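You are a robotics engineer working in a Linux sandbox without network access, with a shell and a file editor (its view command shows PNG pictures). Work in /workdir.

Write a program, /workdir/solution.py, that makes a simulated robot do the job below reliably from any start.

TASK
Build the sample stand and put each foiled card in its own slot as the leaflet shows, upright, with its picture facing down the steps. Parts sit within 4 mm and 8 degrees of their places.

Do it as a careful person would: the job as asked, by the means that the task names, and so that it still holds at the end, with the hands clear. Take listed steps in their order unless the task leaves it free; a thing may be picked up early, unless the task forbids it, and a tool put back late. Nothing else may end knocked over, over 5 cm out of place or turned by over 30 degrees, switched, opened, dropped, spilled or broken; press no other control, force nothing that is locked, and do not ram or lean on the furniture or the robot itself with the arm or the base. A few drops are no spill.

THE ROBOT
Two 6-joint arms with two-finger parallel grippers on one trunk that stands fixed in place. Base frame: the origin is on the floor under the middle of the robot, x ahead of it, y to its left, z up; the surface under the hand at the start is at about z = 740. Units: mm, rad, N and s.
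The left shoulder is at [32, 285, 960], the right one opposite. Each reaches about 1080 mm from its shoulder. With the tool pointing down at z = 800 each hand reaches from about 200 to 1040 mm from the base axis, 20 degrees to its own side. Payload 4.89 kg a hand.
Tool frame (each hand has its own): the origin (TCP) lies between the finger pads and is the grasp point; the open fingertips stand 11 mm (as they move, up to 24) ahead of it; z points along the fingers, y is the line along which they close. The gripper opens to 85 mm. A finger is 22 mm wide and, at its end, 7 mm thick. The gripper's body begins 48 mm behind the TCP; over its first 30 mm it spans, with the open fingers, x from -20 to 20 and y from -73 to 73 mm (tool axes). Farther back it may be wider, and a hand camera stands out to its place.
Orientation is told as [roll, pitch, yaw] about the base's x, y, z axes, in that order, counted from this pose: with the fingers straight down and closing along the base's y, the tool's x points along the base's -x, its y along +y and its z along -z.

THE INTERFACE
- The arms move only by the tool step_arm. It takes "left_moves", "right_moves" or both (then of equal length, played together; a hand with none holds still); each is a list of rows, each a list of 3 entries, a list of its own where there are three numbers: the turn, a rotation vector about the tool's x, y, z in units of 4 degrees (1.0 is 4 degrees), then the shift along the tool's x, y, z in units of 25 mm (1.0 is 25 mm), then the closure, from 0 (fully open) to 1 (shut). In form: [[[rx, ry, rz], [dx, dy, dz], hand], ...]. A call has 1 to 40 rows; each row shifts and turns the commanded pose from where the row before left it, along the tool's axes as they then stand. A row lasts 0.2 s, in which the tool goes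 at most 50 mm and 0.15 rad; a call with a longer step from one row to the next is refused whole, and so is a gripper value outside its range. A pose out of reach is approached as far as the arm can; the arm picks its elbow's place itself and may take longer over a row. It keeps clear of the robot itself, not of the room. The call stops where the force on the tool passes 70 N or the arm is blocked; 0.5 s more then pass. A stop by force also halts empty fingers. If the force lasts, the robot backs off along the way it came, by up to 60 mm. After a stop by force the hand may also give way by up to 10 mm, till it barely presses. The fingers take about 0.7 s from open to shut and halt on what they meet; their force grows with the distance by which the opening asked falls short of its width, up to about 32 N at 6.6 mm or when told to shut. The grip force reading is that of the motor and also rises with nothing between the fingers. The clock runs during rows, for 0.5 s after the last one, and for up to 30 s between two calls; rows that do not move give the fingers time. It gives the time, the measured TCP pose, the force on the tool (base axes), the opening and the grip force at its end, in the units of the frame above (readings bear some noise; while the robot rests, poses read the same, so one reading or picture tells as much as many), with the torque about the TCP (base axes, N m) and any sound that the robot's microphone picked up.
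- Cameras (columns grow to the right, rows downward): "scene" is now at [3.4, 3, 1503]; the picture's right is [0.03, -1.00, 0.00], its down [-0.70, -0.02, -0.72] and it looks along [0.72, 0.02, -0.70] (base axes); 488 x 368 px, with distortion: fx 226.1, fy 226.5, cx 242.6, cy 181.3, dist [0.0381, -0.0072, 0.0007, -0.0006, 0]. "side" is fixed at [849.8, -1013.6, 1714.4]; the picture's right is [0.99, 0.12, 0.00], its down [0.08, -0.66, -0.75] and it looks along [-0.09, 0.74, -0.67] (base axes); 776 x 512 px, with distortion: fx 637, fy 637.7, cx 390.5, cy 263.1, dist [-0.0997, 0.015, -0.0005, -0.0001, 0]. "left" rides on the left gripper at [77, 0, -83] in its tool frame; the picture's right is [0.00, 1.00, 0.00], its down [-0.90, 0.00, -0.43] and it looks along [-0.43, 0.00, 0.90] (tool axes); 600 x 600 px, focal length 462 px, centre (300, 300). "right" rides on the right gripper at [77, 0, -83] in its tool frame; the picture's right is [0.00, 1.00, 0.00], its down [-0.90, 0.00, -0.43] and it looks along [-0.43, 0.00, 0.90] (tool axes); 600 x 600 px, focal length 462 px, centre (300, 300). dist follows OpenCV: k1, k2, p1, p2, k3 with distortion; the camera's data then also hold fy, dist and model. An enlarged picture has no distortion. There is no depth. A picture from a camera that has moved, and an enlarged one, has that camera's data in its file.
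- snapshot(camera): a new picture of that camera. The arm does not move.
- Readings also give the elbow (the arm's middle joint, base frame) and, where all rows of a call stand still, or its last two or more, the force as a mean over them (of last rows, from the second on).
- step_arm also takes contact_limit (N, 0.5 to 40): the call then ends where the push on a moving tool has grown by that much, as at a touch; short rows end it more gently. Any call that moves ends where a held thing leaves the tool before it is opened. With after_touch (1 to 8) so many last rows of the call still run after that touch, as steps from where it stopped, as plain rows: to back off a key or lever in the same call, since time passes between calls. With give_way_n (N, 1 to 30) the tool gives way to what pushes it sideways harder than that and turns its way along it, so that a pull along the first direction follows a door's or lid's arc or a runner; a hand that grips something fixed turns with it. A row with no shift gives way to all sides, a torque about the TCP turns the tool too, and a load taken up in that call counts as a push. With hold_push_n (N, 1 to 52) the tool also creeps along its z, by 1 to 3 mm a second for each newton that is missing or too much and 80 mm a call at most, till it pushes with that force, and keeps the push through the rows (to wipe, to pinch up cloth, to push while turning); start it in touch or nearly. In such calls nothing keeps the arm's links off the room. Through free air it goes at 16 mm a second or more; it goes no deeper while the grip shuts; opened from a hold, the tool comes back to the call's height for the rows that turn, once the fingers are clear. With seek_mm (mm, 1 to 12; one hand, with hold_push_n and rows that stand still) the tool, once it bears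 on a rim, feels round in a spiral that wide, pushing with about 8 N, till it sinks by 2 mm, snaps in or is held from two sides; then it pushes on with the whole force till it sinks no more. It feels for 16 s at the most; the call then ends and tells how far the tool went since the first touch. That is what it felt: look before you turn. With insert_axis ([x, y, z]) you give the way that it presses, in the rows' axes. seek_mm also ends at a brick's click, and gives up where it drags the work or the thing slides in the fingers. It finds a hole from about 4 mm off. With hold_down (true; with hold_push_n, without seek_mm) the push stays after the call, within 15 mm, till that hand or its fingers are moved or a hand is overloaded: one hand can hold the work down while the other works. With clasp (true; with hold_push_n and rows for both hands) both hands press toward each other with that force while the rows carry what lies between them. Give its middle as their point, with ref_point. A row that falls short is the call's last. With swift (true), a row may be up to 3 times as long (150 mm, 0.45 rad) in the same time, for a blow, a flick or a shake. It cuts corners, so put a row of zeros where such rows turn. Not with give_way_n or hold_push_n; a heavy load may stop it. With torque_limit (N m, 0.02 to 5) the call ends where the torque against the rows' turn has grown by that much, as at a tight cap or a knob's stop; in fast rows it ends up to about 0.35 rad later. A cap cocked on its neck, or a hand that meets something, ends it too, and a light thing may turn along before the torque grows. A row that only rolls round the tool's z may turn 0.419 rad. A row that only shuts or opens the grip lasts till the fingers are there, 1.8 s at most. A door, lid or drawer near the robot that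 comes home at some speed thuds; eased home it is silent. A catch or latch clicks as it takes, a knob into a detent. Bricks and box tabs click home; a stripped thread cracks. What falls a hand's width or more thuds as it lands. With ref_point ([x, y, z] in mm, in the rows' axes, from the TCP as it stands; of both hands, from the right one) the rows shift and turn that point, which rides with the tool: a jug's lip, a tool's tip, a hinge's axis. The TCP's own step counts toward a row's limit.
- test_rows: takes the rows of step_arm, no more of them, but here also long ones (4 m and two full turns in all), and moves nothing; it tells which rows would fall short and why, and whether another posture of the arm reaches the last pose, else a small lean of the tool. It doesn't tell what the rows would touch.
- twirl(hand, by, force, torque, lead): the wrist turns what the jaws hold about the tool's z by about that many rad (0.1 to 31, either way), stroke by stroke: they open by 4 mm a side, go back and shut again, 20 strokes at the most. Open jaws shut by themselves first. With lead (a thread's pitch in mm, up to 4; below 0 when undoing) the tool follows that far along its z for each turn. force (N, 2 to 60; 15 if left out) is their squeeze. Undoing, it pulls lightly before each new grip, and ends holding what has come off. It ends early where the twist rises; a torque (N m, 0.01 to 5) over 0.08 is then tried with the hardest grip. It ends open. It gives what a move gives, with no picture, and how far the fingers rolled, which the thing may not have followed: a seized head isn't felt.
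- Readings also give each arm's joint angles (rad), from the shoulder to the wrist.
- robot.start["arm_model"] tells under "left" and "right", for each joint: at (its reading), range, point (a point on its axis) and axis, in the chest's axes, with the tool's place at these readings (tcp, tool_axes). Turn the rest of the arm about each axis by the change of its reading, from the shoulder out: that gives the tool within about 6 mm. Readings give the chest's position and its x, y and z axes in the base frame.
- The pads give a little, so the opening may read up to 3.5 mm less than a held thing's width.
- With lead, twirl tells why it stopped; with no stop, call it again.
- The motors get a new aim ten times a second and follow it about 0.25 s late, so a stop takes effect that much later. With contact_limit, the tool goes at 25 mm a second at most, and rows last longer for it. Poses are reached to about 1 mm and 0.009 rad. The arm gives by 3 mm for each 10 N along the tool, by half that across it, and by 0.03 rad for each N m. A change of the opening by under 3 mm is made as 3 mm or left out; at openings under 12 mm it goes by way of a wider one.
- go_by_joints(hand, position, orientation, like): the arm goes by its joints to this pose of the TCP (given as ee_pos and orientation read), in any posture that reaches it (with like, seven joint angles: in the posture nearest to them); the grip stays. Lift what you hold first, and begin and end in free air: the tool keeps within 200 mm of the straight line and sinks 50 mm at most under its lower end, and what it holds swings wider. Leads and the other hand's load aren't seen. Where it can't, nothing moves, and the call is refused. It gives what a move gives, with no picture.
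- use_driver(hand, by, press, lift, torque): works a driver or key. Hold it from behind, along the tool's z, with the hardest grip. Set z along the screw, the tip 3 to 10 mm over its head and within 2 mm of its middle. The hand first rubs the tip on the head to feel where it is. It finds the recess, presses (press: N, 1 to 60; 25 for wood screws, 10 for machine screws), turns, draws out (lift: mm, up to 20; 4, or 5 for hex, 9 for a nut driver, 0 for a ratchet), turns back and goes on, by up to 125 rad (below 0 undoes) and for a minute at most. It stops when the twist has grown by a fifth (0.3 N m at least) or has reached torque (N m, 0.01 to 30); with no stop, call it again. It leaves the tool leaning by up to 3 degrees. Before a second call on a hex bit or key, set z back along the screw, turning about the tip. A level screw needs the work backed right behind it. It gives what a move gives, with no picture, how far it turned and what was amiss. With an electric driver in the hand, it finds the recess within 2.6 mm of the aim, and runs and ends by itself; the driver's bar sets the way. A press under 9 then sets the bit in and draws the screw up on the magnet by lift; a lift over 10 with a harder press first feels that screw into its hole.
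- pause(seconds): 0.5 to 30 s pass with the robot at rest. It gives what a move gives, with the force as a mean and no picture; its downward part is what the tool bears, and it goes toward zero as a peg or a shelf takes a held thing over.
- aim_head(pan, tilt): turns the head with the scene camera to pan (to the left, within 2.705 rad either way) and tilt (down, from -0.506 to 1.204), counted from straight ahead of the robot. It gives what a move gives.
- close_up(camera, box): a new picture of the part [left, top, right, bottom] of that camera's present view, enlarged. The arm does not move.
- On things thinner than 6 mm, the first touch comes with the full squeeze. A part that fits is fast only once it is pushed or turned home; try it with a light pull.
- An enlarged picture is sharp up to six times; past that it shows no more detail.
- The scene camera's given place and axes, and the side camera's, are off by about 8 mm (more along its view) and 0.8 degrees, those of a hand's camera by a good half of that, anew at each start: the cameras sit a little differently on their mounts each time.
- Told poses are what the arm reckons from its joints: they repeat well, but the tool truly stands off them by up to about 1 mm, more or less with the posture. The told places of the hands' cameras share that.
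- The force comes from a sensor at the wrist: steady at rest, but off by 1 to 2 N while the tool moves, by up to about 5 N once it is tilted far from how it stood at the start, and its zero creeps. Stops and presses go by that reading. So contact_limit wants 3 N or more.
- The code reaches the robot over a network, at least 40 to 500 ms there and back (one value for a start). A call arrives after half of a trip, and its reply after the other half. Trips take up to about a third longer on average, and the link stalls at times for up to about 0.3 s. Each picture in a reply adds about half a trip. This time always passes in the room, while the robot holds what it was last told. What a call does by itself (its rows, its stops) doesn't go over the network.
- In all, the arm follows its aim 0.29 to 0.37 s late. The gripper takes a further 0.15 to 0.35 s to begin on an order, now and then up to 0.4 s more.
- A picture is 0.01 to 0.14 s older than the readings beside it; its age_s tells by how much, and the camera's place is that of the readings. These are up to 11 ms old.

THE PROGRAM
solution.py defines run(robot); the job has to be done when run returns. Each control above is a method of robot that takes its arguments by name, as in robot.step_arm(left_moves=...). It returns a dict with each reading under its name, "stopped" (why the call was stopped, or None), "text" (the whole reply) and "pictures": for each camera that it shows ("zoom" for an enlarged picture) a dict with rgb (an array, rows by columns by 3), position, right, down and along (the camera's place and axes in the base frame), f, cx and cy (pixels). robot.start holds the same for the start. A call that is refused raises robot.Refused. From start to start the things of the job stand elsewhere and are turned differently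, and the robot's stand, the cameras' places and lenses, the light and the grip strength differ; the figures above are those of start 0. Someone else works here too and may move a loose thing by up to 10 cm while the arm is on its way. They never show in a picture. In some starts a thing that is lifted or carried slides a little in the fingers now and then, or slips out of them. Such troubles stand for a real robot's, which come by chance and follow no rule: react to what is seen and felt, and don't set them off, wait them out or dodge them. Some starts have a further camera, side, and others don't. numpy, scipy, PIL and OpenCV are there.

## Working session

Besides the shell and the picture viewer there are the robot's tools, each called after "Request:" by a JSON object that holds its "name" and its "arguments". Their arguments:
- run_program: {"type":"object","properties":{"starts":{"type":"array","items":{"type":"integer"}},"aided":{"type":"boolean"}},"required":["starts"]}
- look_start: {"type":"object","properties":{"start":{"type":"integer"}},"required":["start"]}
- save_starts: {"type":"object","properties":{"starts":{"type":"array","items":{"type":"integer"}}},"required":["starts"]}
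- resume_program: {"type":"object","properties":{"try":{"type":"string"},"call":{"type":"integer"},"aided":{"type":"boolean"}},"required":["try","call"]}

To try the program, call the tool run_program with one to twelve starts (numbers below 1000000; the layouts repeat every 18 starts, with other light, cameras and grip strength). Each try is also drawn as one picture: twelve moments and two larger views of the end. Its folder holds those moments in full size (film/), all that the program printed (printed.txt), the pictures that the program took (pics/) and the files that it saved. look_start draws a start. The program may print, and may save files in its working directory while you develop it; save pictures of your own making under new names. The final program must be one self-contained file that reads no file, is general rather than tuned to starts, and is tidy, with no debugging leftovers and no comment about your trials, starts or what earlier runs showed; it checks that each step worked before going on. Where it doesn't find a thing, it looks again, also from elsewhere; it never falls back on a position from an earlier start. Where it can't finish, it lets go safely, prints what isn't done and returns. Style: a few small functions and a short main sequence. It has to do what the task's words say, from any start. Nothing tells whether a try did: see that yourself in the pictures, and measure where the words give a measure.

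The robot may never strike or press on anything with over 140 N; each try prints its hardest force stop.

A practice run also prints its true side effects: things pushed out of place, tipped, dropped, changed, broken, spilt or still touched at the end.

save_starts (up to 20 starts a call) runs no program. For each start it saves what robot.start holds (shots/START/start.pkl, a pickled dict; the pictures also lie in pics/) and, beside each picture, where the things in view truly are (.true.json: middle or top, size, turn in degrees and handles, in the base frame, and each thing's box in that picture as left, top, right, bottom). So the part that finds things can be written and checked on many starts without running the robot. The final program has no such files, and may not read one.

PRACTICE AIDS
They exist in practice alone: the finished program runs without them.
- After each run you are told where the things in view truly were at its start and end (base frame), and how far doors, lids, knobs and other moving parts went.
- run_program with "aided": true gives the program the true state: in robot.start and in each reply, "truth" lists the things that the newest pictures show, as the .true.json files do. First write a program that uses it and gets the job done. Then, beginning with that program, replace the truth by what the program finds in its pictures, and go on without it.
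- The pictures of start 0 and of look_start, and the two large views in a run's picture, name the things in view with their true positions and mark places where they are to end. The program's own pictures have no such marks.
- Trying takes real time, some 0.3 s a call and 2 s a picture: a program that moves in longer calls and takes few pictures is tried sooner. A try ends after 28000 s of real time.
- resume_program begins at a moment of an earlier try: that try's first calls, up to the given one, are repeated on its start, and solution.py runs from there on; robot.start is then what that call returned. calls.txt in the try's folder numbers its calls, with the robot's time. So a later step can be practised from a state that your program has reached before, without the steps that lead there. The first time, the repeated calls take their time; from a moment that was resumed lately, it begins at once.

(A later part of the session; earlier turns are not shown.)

```bash
cd /workdir; python3 dropsum.py 056_ | uniq -c
```

```text
      1 == 056_start6000
      1    handover
      1    !! the rail is not seen in the fingers.
      1    !! the rail is not where it was.
      1    !! the card is not where it was.
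      1    DROP black flower card of step 3 row 9 at [  53.75 -106.61  175.12] call 416
      1    seen black, flower [  55 -179   52] n [-1. -0. -0.] up [ 0.  -0.9  0.4]
      1    handover
      1    !! no free way for the right hand.
      1    handover
      1    !! no free way for the right hand.
      1    handover
      1    !! no free way for the right hand.
      1    handover
      1    !! no free way for the right hand.
      1    handover
      1    !! no free way for the right hand.
      1    Not done: black flower card of step 3, cream star card of step 3
      1 == 056_start6001
      1    DROP black wreath card of step 1 row 7 at [ -35.62 -124.46  123.69] call 190
      1    seen black, wreath [ -81 -120   36] n [-0.6  0.   0.8] up [ 0.8 -0.   0.6]
      1    seen black, wreath [ -99 -105   24] n [-0.3  0.   1. ] up [1.  0.2 0.3]
      1    slid
      1    seen black, wreath [-116  -67   14] n [0. 0. 1.] up [ 0.9  0.4 -0. ]
      1    slid
      1    seen black, wreath [-141  -66   13] n [-0.  0.  1.] up [ 0.9  0.4 -0. ]
      1    slid
      1    scoop
      3    handover
      1    The stand is built and all nine cards are in their slots.
      1 == 056_start6002
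      1    !! the rail is not where it was.
      1    seen rail [173 166  18] n [ 0.9  0.1 -0.3] up [ 0.3 -0.   0.9]
      1    DROP blue star card of step 1 row 12 at [-34.4  -60.62 123.62] call 214
      1    seen blue, star [ -34 -170   59] n [-1. -0.  0.] up [ 0.  -0.3 -1. ]
      1    handover
      1    The stand is built and all nine cards are in their slots.
      1 == 056_start6003
      1    !! the right hand was stopped: stopped in row 7 (right hand): the held thing left the tool; the commande
      1    seen blue, star [  18 -207   56] n [-0.8 -0.  -0.6] up [-0.6  0.   0.8]
      2    slid
      1    seen blue, star [  39 -192   26] n [-0.  0. -1.] up [-1. -0.  0.]
      1    slid
      1    DROP blue wreath card of step 3 row 12 at [ 48.63   2.53 213.2 ] call 428
      1     lacking [('blue', 'wreath')] built 12
      1    seen blue, star [  30 -196   26] n [-0.  0. -1.] up [-1. -0.  0.]
      1     lacking [('blue', 'wreath')] built 12
      1    slid
      1    seen blue, wreath [ -13 -217   26] n [-0. -0. -1.] up [-1. -0.  0.]
      1     lacking [('blue', 'star')] built 12
      1    slid
      1    seen blue, wreath [ -60 -249   26] n [ 0.  0. -1.] up [-1. -0. -0.]
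      1     lacking [('blue', 'star')] built 12
      1    slid
      1    seen blue, wreath [-109 -250   26] n [-0. -0. -1.] up [-1. -0.  0.]
      1     lacking [('blue', 'star')] built 12
      1    slid
      1    scoop
      6    handover
      1    !! the blue wreath card of step 3 does not sit right.
      1    seen blue, star [ 52  45 147] n [-1.  -0.  -0.1] up [-0.1  0.   1. ]
      1     lacking [('blue', 'wreath')] built 12
      1    !! the blue wreath card of step 3 is not in sight or out of reach.
      1     lacking [('blue', 'wreath')] built 13
      1    !! the blue wreath card of step 3 is not in sight or out of reach.
      1     lacking [('blue', 'wreath')] built 13
      1    !! the blue wreath card of step 3 is not in sight or out of reach.
      1     lacking [('blue', 'wreath')] built 13
      1    !! the blue wreath card of step 3 is not in sight or out of reach.
      1     lacking [('blue', 'wreath')] built 13
      1    !! the blue wreath card of step 3 is not in sight or out of reach.
      1     lacking [('blue', 'wreath')] built 13
      1    !! the blue wreath card of step 3 is not in sight or out of reach.
      1    Not done: blue wreath card of step 3
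      1 == 056_start6004
      1    DROP blue wreath card of step 3 row 10 at [ 52.24 -81.35 174.85] call 278
      1    seen blue, wreath [  21 -182   29] n [-0.   0.1 -1. ] up [-0.3 -0.9 -0.1]
      1    seen blue, wreath [  19 -179   29] n [-0.   0.1 -1. ] up [-0.3 -1.  -0.1]
      1    slid
      1    seen blue, wreath [  16 -182   29] n [-0.   0.1 -1. ] up [-0.3 -1.  -0.1]
      1    slid
      1    seen blue, flower [  6 -84 120] n [-1.  -0.  -0.1] up [-0.1  0.   1. ]
      1    seen blue, wreath [  17 -186   29] n [-0.   0.1 -1. ] up [-0.3 -0.9 -0.1]
      1    slid
      1    seen blue, wreath [  15 -193   26] n [-0.  0. -1.] up [-0.3 -1.  -0. ]
      1    slid
      1    seen blue, wreath [  17 -212   25] n [ 0.  0. -1.] up [-0.3 -1.  -0. ]
      1    slid
      1    seen blue, wreath [ -56 -240   52] n [1.  0.2 0. ] up [ 0.2 -1.   0. ]
      1    slid
      1    The stand is built and all nine cards are in their slots.
      1 == 056_start6005
      1    DROP black wreath card of step 1 row 7 at [ -33.49 -123.99  123.99] call 188
      1    seen black, wreath [ -12 -123   89] n [-0.5  0.   0.9] up [0.9 0.  0.5]
      1    scoop
      1    !! the card is not in the grip.
      1    seen black, wreath [ -99 -118   -1] n [ 0.8  0.  -0.6] up [ 0.6 -0.   0.8]
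      6    !! the black wreath card of step 1 is not in sight or out of reach.
      1    Not done: black wreath card of step 1
      1 == 056_start6006
      1    !! the cheek is not where it was.
      1    !! the fingers met something beside the rail.
      1    DROP blue star card of step 1 row 4 at [   1.82 -129.62  144.49] call 233
      1     lacking [('blue', 'star')] built 6
      1    !! the fingers met something beside the card.
      1     lacking [('blue', 'star')] built 10
      1    !! the card is not seen in the fingers.
      1    seen blue, wreath [ -30 -217   27] n [ 0. -0. -1.] up [-0. -1.  0.]
      1    seen blue, star [ -28 -292   27] n [ 0.  0. -1.] up [0. 1. 0.]
      1     lacking [('black', 'flower'), ('cream', 'star')] built 10
      1    seen black, flower [ 53 -24 152] n [-1.  0. -0.] up [-0.1 -0.2  1. ]
      1    seen blue, wreath [ -48 -214   26] n [ 0.  0. -1.] up [-0.  1.  0.]
      1    seen blue, star [ -74 -291   52] n [ 1. -0.  0.] up [-0. -1.  0.]
      1     lacking [('cream', 'star')] built 10
      1    slid
      1    handover
      1    seen blue, wreath [ -57 -226   25] n [ 0.  0. -1.] up [-0. -1. -0.]
      1     lacking [('cream', 'star')] built 12
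      1    slid
      1    seen blue, wreath [ -68 -225   26] n [ 0. -0. -1.] up [-0.3  1.  -0. ]
      1     lacking [('cream', 'star')] built 12
      1    slid
      1    seen blue, wreath [ -73 -229   26] n [ 0.  0. -1.] up [-0.3  1.   0. ]
      1     lacking [('cream', 'star')] built 12
      1    slid
      1    seen blue, wreath [ -77 -237   25] n [ 0.  0. -1.] up [-0.3  1.  -0. ]
      1     lacking [('cream', 'star')] built 12
      1    slid
      1    seen blue, wreath [ -84 -243   26] n [ 0.  0. -1.] up [-0.2  1.   0. ]
      1     lacking [('cream', 'star')] built 12
      1    slid
      1    seen blue, wreath [ -88 -248   25] n [ 0.  0. -1.] up [-0.2  1.  -0. ]
      1     lacking [('cream', 'star')] built 12
      1    slid
      1    seen blue, wreath [ -93 -250   26] n [-0.  0. -1.] up [-0.2  1.   0. ]
      1     lacking [('cream', 'star')] built 12
      1    slid
      1    seen blue, wreath [ -94 -253   26] n [-0. -0. -1.] up [-0.2  1.  -0. ]
      1     lacking [('cream', 'star')] built 12
      1    slid
      1     lacking [('cream', 'star')] built 12
      1    slid
      1    Traceback (most recent call last):
      1 == 056_start6007
      1    DROP blue wreath card of step 3 row 10 at [ 53.45 -81.21 175.8 ] call 278
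      1    seen blue, wreath [  56 -200   52] n [-1. -0. -0.] up [ 0. -1. -0.]
      1    handover
      1    The stand is built and all nine cards are in their slots.
      1 == 056_start6008
      1    !! the right cheek does not sit right.
      1    seen cheek [  10 -125   67] n [ 0.  1. -0.] up [0. 0. 1.]
      1    !! the right hand was stopped: stopped in row 6 (right hand): the held thing left the tool; the commande
      1    !! the left hand was stopped: stopped in row 5 (left hand): the held thing left the tool; the commanded 
      1    !! the rail is not in the grip.
      1    seen rail [175 -61  18] n [ 0.9  0.2 -0.2] up [0.2 0.  1. ]
      1    !! the rail is not in the grip.
      1    seen rail [190 -58  16] n [ 1.   0.2 -0.2] up [ 0.2 -0.   1. ]
      1    !! the rail is not in the grip.
      1     lacking ['rail'] built 4
      1    !! the rail of step 3 is not in sight or out of reach.
      1     lacking ['rail'] built 4
      1    !! the rail of step 3 is not in sight or out of reach.
      1     lacking ['rail'] built 4
      1    !! the rail of step 3 is not in sight or out of reach.
      1    Not done: rail of step 3, cream flower card of step 1, blue star card of step 1, black wreath card of step 1, 
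      1 == 056_start6009
      1    DROP black flower card of step 3 row 4 at [  38.66 -222.65  177.85] call 310
      1    seen black, flower [  28 -223   27] n [ 0. -0.  1.] up [ 1. -0. -0.]
      1    seen black, flower [  33 -223   27] n [ 0. -0.  1.] up [ 1. -0. -0.]
      1    slid
      1    seen blue, flower [  6 -83 120] n [-1.  -0.  -0.1] up [-0.1  0.   1. ]
      1    seen black, flower [  42 -220   27] n [0. 0. 1.] up [ 1. -0. -0.]
      1    slid
      1    seen black, flower [  52 -222   27] n [-0.  0.  1.] up [ 1. -0.  0.]
      1    slid
      1    seen black, flower [  62 -222   27] n [-0. -0.  1.] up [ 1. -0.  0.]
      3    slid
      1    seen black, flower [ -94 -208   27] n [-0. -0.  1.] up [ 0.7 -0.7 -0. ]
      1    slid
      1    scoop
      2    handover
      1    !! the card is not seen in the fingers.
      1    seen black, flower [-51 229  14] n [ 0.  0. -1.] up [-0.  1.  0.]
      1    seen black, flower [-152  229   14] n [ 0.  0. -1.] up [-0.  1.  0.]
      1    slid
      1    scoop
      1    handover
      1    !! the black flower card of step 3 does not sit right.
      1    seen black, flower [ 53 -21 147] n [-1.  0. -0.] up [ 0. -0. -1.]
      1    handover
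      1    The stand is built and all nine cards are in their slots.
      1 == 056_start6010
      1    DROP cream flower card of step 1 row 5 at [ -34.36 -280.77  123.9 ] call 144
      1    seen cream, flower [ -62 -308   27] n [-0.  0. -1.] up [-1. -0.  0.]
      1    seen cream, flower [ -51 -308   27] n [-0.  0. -1.] up [-1.  0.  0.]
      1    slid
      1    seen cream, flower [ -41 -308   27] n [-0.  0. -1.] up [-1.  0.  0.]
      1    slid
      1    seen cream, flower [ -36 -308   27] n [-0.  0. -1.] up [-1.  0.  0.]
      2    slid
      1    seen cream, flower [-102 -278   27] n [ 0.  0. -1.] up [-1.  0. -0.]
      1    slid
      1    scoop
      2    handover
      1    The stand is built and all nine cards are in their slots.
      1 == 056_start6011
      1    !! the plinth was not recognised.
      1    DROP black wreath card of step 1 row 5 at [ -32.86 -125.32  123.83] call 204
      1    seen black, wreath [ -78 -111   37] n [-0.6  0.   0.8] up [ 0.8 -0.   0.6]
      1    seen black, wreath [ -95 -119   26] n [-0.3  0.   1. ] up [ 0.9 -0.3  0.3]
      1    slid
      1    seen black, wreath [-110 -110   24] n [-0.2  0.   1. ] up [ 0.9 -0.4  0.2]
      1    slid
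      1    seen black, wreath [-115 -106   14] n [-0. -0.  1.] up [ 0.9 -0.5 -0. ]
      1    slid
      1    seen black, wreath [-151 -106   14] n [-0.  0.  1.] up [ 0.9 -0.5  0. ]
      1    slid
      1    scoop
      3    handover
      1    The stand is built and all nine cards are in their slots.
```

```bash
cd /workdir && wc -l core.py && sed -n 1,420p core.py
```

```text
1551 core.py
"""Builds the stepped sample stand and fills it with the nine foiled cards.

Lengths are in mm, angles in degrees, poses are 4 x 4 matrices. A part's own frame has its origin in
the middle of its underside, x along its length, y across it (the way the fingers close) and z up.
"""
import functools
import itertools
from collections import Counter

import cv2
import numpy as np
from numpy.linalg import inv, norm
from scipy.ndimage import gaussian_filter, gaussian_filter1d, maximum_filter1d, median_filter
from scipy.optimize import linear_sum_assignment
from scipy.spatial import cKDTree
from scipy.spatial.transform import Rotation

# The leaflet's arrangement: rows from the lowest step up, each from left to right as seen from the front.
LEAFLET = ((("cream", "flower"), ("blue", "star"), ("black", "wreath")),
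           (("black", "star"), ("cream", "wreath"), ("blue", "flower")),
           (("blue", "wreath"), ("black", "flower"), ("cream", "star")))
TABLE_Z = 740.0
GROOVE, PEG, SLOT = 10.0, 11.0, 12.0     # how deep a cheek, a rail and a card go in
TOUCH = 3.5                              # the force (N) that counts as a touch
LIFT = 35.0                              # takes a part clear of its socket
STEPS = ((-44, 30), (0, 56), (44, 82))   # a cheek's pegs: place along it, height of the tread
PEG_SPAN, SLOT_PITCH = 105.0, 64.0
RACK = (0, -265)                         # the middle of the card rack on the board
RACK_SLOTS = [(x, y) for y in (-222, -308) for x in (-100, -50, 0, 50, 100)]


class Trouble(Exception):
    """A step did not work out."""


# ---------------------------------------------------------------- geometry

def shift(x=0.0, y=0.0, z=0.0):
    pose = np.eye(4)
    pose[:3, 3] = x, y, z
    return pose


def turn(x=0.0, y=0.0, z=0.0):
    pose = np.eye(4)
    pose[:3, :3] = Rotation.from_rotvec([x, y, z], degrees=True).as_matrix()
    return pose


def apply(pose, points):
    return np.asarray(points, float) @ pose[:3, :3].T + pose[:3, 3]


def spin_of(pose):
    return Rotation.from_matrix(pose[:3, :3]).as_rotvec(degrees=True)


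def heading(direction):
    return np.degrees(np.arctan2(direction[1], direction[0]))


def frame(origin, y, z):
    """A pose from its origin, the direction of its y axis and roughly that of its z axis."""
    axes = np.array([np.cross(y, z), y, np.cross(np.cross(y, z), y)])
    pose = shift(*origin)
    pose[:3, :3] = axes.T / norm(axes, axis=1)
    return pose


def apart(a, b):
    """Distance and angle between two poses."""
    return norm(a[:3, 3] - b[:3, 3]), norm(spin_of(inv(a) @ b))


def alike(a, b, distance):
    """Whether two poses are within this distance and turned about the same way."""
    return np.less(apart(a, b), (distance, 20)).all()


def solids(placed):
    """Centres, axes and half sizes of the boxes in a list of (pose, boxes)."""
    return (np.vstack([apply(pose, boxes.mean(1)) for pose, boxes in placed]),
            np.vstack([np.tile(pose[:3, :3].T, (len(boxes), 1, 1)) for pose, boxes in placed]),
            np.vstack([(boxes[:, 1] - boxes[:, 0]) / 2 for _, boxes in placed]))


def gap(first, second):
    """A lower bound of the distance between two sets of solids, by separating axes."""
    (centre_a, axes_a, half_a), (centre_b, axes_b, half_b) = first, second
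    a, b = np.broadcast_arrays(axes_a[:, None], axes_b[None])
    axes = np.concatenate([a, b, np.cross(a[:, :, :, None], b[:, :, None]).reshape(*a.shape[:2], 9, 3) + 1e-9], 2)
    axes /= norm(axes, axis=3, keepdims=True)
    spans = (abs(axes @ a.swapaxes(2, 3)) @ half_a[:, None, :, None]
             + abs(axes @ b.swapaxes(2, 3)) @ half_b[None, :, :, None])
    return (abs(axes @ (centre_b[None] - centre_a[:, None])[..., None]) - spans).max(2).min()


def entries(eye, rays, blockers):
    """For each solid and each ray from the eye, after how many of its lengths the ray enters; infinite if never."""
    result = []
    for centre, axes, half in zip(*blockers):
        origin, ray = axes @ (eye - centre), axes @ rays.T + 1e-9
        near, far = (0.05 - half - origin)[:, None] / ray, (half - 0.05 - origin)[:, None] / ray
        enter, leave = np.minimum(near, far).max(0), np.maximum(near, far).min(0)
        result.append(np.where((enter < leave) & (leave > 0), enter, np.inf))
    return np.array(result)


def hidden(points, eye, blockers):
    """Which of the points lie behind one of the solids, seen from the eye."""
    return entries(eye, points - eye, blockers).min(0) < 1


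# ---------------------------------------------------------------- models of the parts and the gripper

def box(x, y, length, width, bottom, top):
    return (x - length / 2, y - width / 2, bottom), (x + length / 2, y + width / 2, top)


def loop(corners):
    return list(zip(corners, corners[1:] + corners[:1]))


def rectangle(x, y, length, width, z):
    return loop([(x + i * length / 2, y + j * width / 2, z) for i, j in ((-1, -1), (1, -1), (1, 1), (-1, 1))])


def circle(x, radius, z):
    return loop([(x + radius * np.cos(a), radius * np.sin(a), z) for a in np.arange(10) * np.pi / 5])


def prism(profile, width):
    near, far = ([(x, y, z) for x, z in profile] for y in (-width / 2, width / 2))
    return loop(near) + loop(far) + list(zip(near, far))


def block(length, width, height):
    return prism([(-length / 2, 0), (length / 2, 0), (length / 2, height), (-length / 2, height)], width)


class Shape:
    """Boxes that fill a thing, and points along its edges with the edges' directions."""

    def __init__(self, name, boxes, edges, spacing=2.5):
        self.name, self.boxes = name, np.array(boxes, float)
        self.size = np.ptp(self.boxes.reshape(-1, 3), axis=0)
        self.middle = np.array([0, 0, self.size[2] / 2])
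        points, tangents = [], []
        for a, b in np.array(edges, float):
            count = max(2, round(norm(b - a) / spacing))
            points += [a + (b - a) * (i + 1) / (count + 1) for i in range(count)]
            tangents += [(b - a) / norm(b - a)] * count
        self.points, self.tangents = np.array(points), np.array(tangents)

    def at(self, pose):
        return solids([(pose, self.boxes)])

    def filling(self, spacing=9):
        """A grid of points inside the shape, counted from its middle."""
        counts = np.maximum(np.rint(self.size / spacing), 1).astype(int)
        points = ((np.indices(counts).reshape(3, -1).T + 0.5) / counts - 0.5) * self.size
        inside = abs((points + self.middle)[:, None] - self.boxes.mean(1)) < np.ptp(self.boxes, axis=1) / 2
        return points[inside.all(2).any(1)]


BOARD = Shape("board", [box(0, 0, 320, 720, 0, 12), box(*RACK, 250, 160, 12, 24)],
              rectangle(0, 0, 320, 720, 12), 8)
PLINTH = Shape("plinth", [box(0, 0, 156, 250, 0, 18)],
               block(156, 250, 18) + [e for y in (-PEG_SPAN, PEG_SPAN) for e in rectangle(0, y, 133.5, 13.5, 18)], 4)
CHEEK = Shape("cheek", [box(x / 2 + 22, 0, 88 - x, 12, 0, z) for x, z in STEPS]
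              + [box(x, 0, 7, 7, z, z + 11) for x, z in STEPS],
              prism([(-66, 0), (66, 0), (66, 82), (22, 82), (22, 56), (-22, 56), (-22, 30), (-66, 30)], 12))
RAIL = Shape("rail", [box(0, 0, 234, 20, 0, 18)],
             block(234, 20, 18) + circle(-PEG_SPAN, 3.85, 18) + circle(PEG_SPAN, 3.85, 18)
             + [e for i in (-1, 0, 1) for e in rectangle(i * SLOT_PITCH, 0, 56.2, 3.3, 18)])
CARD = Shape("card", [box(0, 0, 55, 2, 0, 75)],
             block(55, 2, 75) + [((-20, 1, z), (20, 1, z)) for z in (18.6, 20.8)])   # with the foiled underline
OPEN_PADS = Shape("pads", [box(0, 0, 1, 1, -70, -69)],
                  [((11.5, s * y, -22), (11.5, s * y, 4)) for s in (-1, 1) for y in (44.15, 49.25)]
                  + [((-5.5, s * 42.6, 9.75), (6.5, s * 42.6, 9.75)) for s in (-1, 1)], 0.6)
TABLE = np.array([box(1000, 0, 1000, 2000, TABLE_Z - 50, TABLE_Z)])
DEPTH = {CHEEK: GROOVE, RAIL: PEG, CARD: SLOT}
SAG = {CHEEK: 12, RAIL: 0, CARD: 30}   # room for a carried part to slide down in the fingers
APPROACH = {CHEEK: 64, RAIL: 24, CARD: 62}   # how far the fingers back off to be clear of a part
SEEN = {CHEEK: 0.5, RAIL: 0.62, CARD: 0.38}   # the least share of its edges by which a part counts as seen
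SEEN_HELD = {CHEEK: 0.35, RAIL: 0.6, CARD: 0.45}
FLIPS = {CARD: [turn(), turn(z=180), turn(y=180), turn(x=180)], RAIL: [turn(x=a) for a in (0, 90, 180, 270)]}
PLACES = ([(CHEEK, side) for side in (-1, 1)] + [(RAIL, step) for step in range(3)]
          + [(CARD, step, slot) for step in range(3) for slot in range(3)])
DOWN = turn(y=180)
HAND_CAMERA = shift(77, 0, -83) @ turn(y=-25.5) @ turn(z=90)


def fingertip(opening):
    """How far the fingertips stand ahead of the TCP."""
    return np.sqrt(57.5 ** 2 - (opening / 2 - 5.6) ** 2) - 33.5


def gripper_boxes(opening):
    """The gripper in its tool frame: exact pads, and the rest with a margin."""
    tip, inner = fingertip(opening), opening / 2
    boxes = [box(0, 0, 84, 84, -260, -72), box(0, 0, 44, 138 + opening / 6, -100, -46),
             box(70, 0, 66, 34, -125, -76), box(-50, 0, 30, 40, -140, -90)]
    for side in (-1, 1):
        boxes += [box(0, side * (inner + 3.5), 22, 7, tip - 36, tip),
                  box(0, side * (inner + 10), 18, 8, tip - 36, tip - 10),
                  box(0, side * (inner + 11), 40, 20, tip - 50, tip - 35),
                  box(0, side * (inner + 21), 44, 36, -50, tip - 45)]
    return np.array(boxes)


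def gripper(*openings):
    """The gripper at these openings as a load: a list of (pose in the tool frame, boxes)."""
    return [(np.eye(4), gripper_boxes(opening)) for opening in set(openings)]


class Thing:
    """A part or a camera's mount. While a hand holds it, its pose counts in that hand's tool frame."""

    def __init__(self, shape, pose, holder=None, label=None):
        self.shape, self.pose, self.holder = shape, pose, holder
        self.pivot = np.eye(4)     # the frame in which it is likely to move
        self.label = label         # a card's colour and motif
        self.origin = pose         # where it was picked up
        self.grasped = None        # how it lay in the fingers then

    def moved(self, pose, change):
        return pose @ self.pivot @ change @ inv(self.pivot)

    def world(self, view=None):
        if self.holder is None:
            return self.pose
        return (view.tools[self.holder] if view else self.holder.pose) @ self.pose


# ---------------------------------------------------------------- pictures

class View:
    """A picture, the camera that took it, and how the hands stood."""

    def __init__(self, picture, base, mount, hands):
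        self.rgb = picture["rgb"][..., :3].astype(np.float32)
        self.image = 16 * np.sqrt(self.rgb + 5)
        self.focal, self.centre = picture["f"], np.array([picture["cx"], picture["cy"]]) - 0.5
        self.base, self.mount = base, mount
        self.outdated = None   # a thing that may have shifted since
        self.tools = {hand: hand.pose for hand in hands}
        self.grippers = [(hand.pose, gripper_boxes(hand.opening)) for hand in hands]

    @property
    def camera(self):
        return self.base @ self.mount.pose

    def project(self, points):
        local = apply(inv(self.camera), points)
        return local[..., :2] / np.maximum(local[..., 2:], 1) * self.focal + self.centre

    def contains(self, pixels, margin=3):
        return ((pixels > margin) & (pixels < np.array(self.rgb.shape[1::-1]) - 1 - margin)).all(-1)

    def rays(self):
        """The lines of sight through every third pixel of every third row, in the base frame."""
        rows, columns = np.mgrid[1:self.rgb.shape[0]:3, 1:self.rgb.shape[1]:3]
        flat = (np.dstack([columns, rows]) - self.centre) / self.focal
        return np.dstack([flat, np.ones(rows.shape)]) @ self.camera[:3, :3].T

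    def blockers(self, things):
        """Whatever may hide an edge; the box round the camera itself does not."""
        own = [(pose, boxes[~((abs(apply(inv(pose), self.camera[:3, 3]) - boxes.mean(1))
                               < np.ptp(boxes, axis=1) / 2 + 8).all(1))]) for pose, boxes in self.grippers]
        return solids([(t.world(self), t.shape.boxes) for t in things] + own)


def sample(image, pixels):
    pixels = np.clip(pixels, -9, 9999).astype(np.float32)
    return cv2.remap(image, pixels[..., 0], pixels[..., 1], cv2.INTER_LINEAR)


def edge_lines(view, thing, chosen=slice(None)):
    """Where a thing's edge points should be in a view: in space, in pixels, and the normals there."""
    pose, shape = thing.world(view), thing.shape
    points = apply(pose, shape.points[chosen])
    pixels = view.project(points)
    along = view.project(points + 0.1 * shape.tangents[chosen] @ pose[:3, :3].T) - pixels
    return points, pixels, along[:, ::-1] * (1, -1) / (norm(along, axis=1, keepdims=True) + 1e-9)


def clear_edges(view, things):
    """For each thing, its edge points that are in sight and not crowded by another; a card keeps its outline."""
    points, pixels, normals = (np.vstack(part) for part in zip(*(edge_lines(view, t) for t in things)))
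    owner = np.repeat(np.arange(len(things)), [len(t.shape.points) for t in things])
    pads, card, stale = np.array([(t.shape is OPEN_PADS, t.shape is CARD, t is view.outdated) for t in things])[owner].T
    good = view.contains(pixels) & ~stale
    good[good] = pads[good] | ~hidden(points[good], view.camera[:3, 3], view.blockers(things))
    middles = view.project([apply(t.world(view), t.shape.boxes[0].mean(0)) for t in things])
    outward = abs(((pixels - middles[owner]) * normals).sum(1))
    pairs = np.flatnonzero(good)[cKDTree(pixels[good]).query_pairs(8, output_type="ndarray")]
    i, j = np.vstack([pairs, pairs[:, ::-1]]).T
    across = abs(((pixels[i] - pixels[j]) * normals[i]).sum(1))
    crowded = (abs((normals[i] * normals[j]).sum(1)) > 0.97) & (across > 0.9) & (across < 2.8)
    good[i[crowded & ~(card[i] & (owner[i] == owner[j]) & (outward[i] > outward[j]))]] = False
    return {thing: np.flatnonzero(good[owner == k]) for k, thing in enumerate(things)}


def rarity(normals):
    """Weights for edge points that give each direction of edge about the same say."""
    return 1 / (15 + (abs(normals @ normals.T) > 0.85).sum(1))


def best_slide(strength, offsets, normals, reach):
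    """How far each edge moves under the shift in the picture that lays the most edges on strong ones."""
    answer = maximum_filter1d(strength / (strength + 8), 3 + 2 * int(reach / 8), axis=1)
    steps = np.linspace(-reach, reach, 2 * int(min(reach, 20)) + 3)
    slides = np.array([s for s in itertools.product(steps, steps) if np.hypot(*s) <= reach])
    columns = np.rint((slides @ normals.T - offsets[0]) / (offsets[1] - offsets[0])).astype(int)
    scores = answer[np.arange(len(normals)), columns] @ rarity(normals) * (1 - 0.12 * norm(slides, axis=1) / reach)
    return normals @ slides[scores.argmax()]


def match_edges(view, thing, chosen, reach):
    """The picture's edges within reach (mm) of the model's: which points have one, where, its normal and strength."""
    points, pixels, normals = edge_lines(view, thing, chosen)
    reach = max(reach * view.focal / np.median(norm(points - view.camera[:3, 3], axis=1)), 1.0)
    offsets = np.arange(-np.ceil(reach) - 5, np.ceil(reach) + 5.1, 0.5)
    across = pixels[:, None] + normals[:, None] * offsets[:, None]
    profile = sum(sample(view.image, across + k * normals[:, None, ::-1] * (1, -1)) for k in (-1, 0, 1)) / 3
    strength = 2 * norm(gaussian_filter1d(profile, 1.3, axis=1, order=1), axis=2) * view.contains(across)
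    expected = best_slide(strength, offsets, normals, reach) if reach > 2.5 else np.zeros(len(pixels))
    left, peak, right = strength[:, :-2], strength[:, 1:-1], strength[:, 2:]
    gate = max(1.5, reach / 5)
    worth = peak * np.exp(-0.5 * ((offsets[1:-1] - expected[:, None]) / gate) ** 2)
    worth *= (peak >= left) & (peak > right) & (left * right > 0)
    pick = np.arange(len(pixels)), worth.argmax(1)
    bend = np.minimum(left[pick] - 2 * peak[pick] + right[pick], -1e-6)
    found = offsets[1:-1][pick[1]] + 0.25 * (left[pick] - right[pick]) / bend
    good = worth[pick] > 2.5
    return chosen[good], (pixels + normals * found[:, None])[good], normals[good], peak[pick][good], gate


def edge_terms(view, thing, match, loose):
    """The misses of matched edges in pixels, and how they change as each of the loose things moves."""
    chosen, found, normals = match[:3]
    to_camera = inv(view.camera) @ thing.world(view)
    local = apply(to_camera, thing.shape.points[chosen])
    flat = local[:, :2] / local[:, 2:]
    misses = ((flat * view.focal + view.centre - found) * normals).sum(1)
    slope = np.c_[normals, -(normals * flat).sum(1)] * view.focal / local[:, 2:]
    changes = np.zeros((len(chosen), len(loose), 6))
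    for k, item in enumerate(loose):
        if item is thing:
            own, arms = slope @ (to_camera @ thing.pivot)[:3, :3], apply(inv(thing.pivot), thing.shape.points[chosen])
            changes[:, k] = np.c_[own, np.radians(np.cross(arms, own))]
        elif item is view.mount:
            changes[:, k] = -np.c_[slope, np.radians(np.cross(local, slope))]
    return misses, changes.reshape(len(chosen), 6 * len(loose))


def fit(views, things, loose, anchors=(), reaches=(4, 1.5, 0)):
    """Moves the loose things and mounts until the models' edges lie on those in the views.

    loose gives each one's doubt along and about its own axes; anchors are matched but stay as they are.
    Returns for each matched thing the share of its visible edges that the views bear out.
    """
    stiffness = np.ravel(list(loose.values())) ** -2.0
    first, state = [item.pose for item in loose], np.zeros(len(stiffness))
    matched = [item for item in (*loose, *anchors) if item.shape]
    for reach in reaches:
        sight = {view: clear_edges(view, things) for view in views}
        matches = [(view, t, match_edges(view, t, sight[view][t], reach))
                   for view in views for t in matched if len(sight[view][t]) > 8]
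        for slack in (4, 2, 1, 1, 1):
            normal, pull = np.diag(stiffness), stiffness * state
            for view, thing, match in matches:
                misses, changes = edge_terms(view, thing, match, loose)
                weights = 0.5 / (1 + (misses / (slack * match[4] / 3)) ** 2)
                normal, pull = normal + changes.T * weights @ changes, pull + changes.T @ (weights * misses)
            state = state - np.linalg.solve(normal, pull)
            for item, pose, change in zip(loose, first, state.reshape(-1, 6)):
                item.pose = item.moved(pose, shift(*change[:3]) @ turn(*change[3:]))
    hits, totals = dict.fromkeys(matched, 0), dict.fromkeys(matched, 0)
    for view, thing, match in matches:
        chosen = sight[view][thing]
        weights = rarity(edge_lines(view, thing, chosen)[2])
        borne_out = (abs(edge_terms(view, thing, match, loose)[0]) < 1) * np.clip(match[3] / 6 - 0.5, 0, 1)
        hits[thing] += weights[np.isin(chosen, match[0])] @ borne_out
        totals[thing] += weights.sum()
    return {t: hits[t] / max(0.8, totals[t]) for t in matched}


def around(step):
    return [shift(x, y) for x in (0, -step, step) for y in (0, -step, step)]


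def search(views, things, loose, changes, reaches=(8, 3, 1.5, 0)):
    """Fits once for each change to the first loose thing's starting pose; keeps the best fit and returns its share."""
    thing, first, results = next(iter(loose)), [item.pose for item in loose], []
    for change in changes:
        thing.pose = thing.moved(first[0], change)
        share = fit(views, things, loose, reaches=reaches)[thing]
        results.append((share - 0.03 * bool(results), [item.pose for item in loose]))
        for item, pose in zip(loose, first):
            item.pose = pose
    share, poses = max(results, key=lambda result: result[0])
    for item, pose in zip(loose, poses):
        item.pose = pose
    return share


# ---------------------------------------------------------------- finding things

CHANCE = np.random.default_rng(0)
CELL = 2.0
GRID = np.stack(np.meshgrid(np.arange(480, 1160, CELL), np.arange(-560, 560, CELL), indexing="ij"), -1)


def warmth(rgb):
    return (rgb[..., 0] - rgb[..., 2]) / (rgb[..., 0] + rgb[..., 2] + 1)


def find_slab(mask, shape, z):
```

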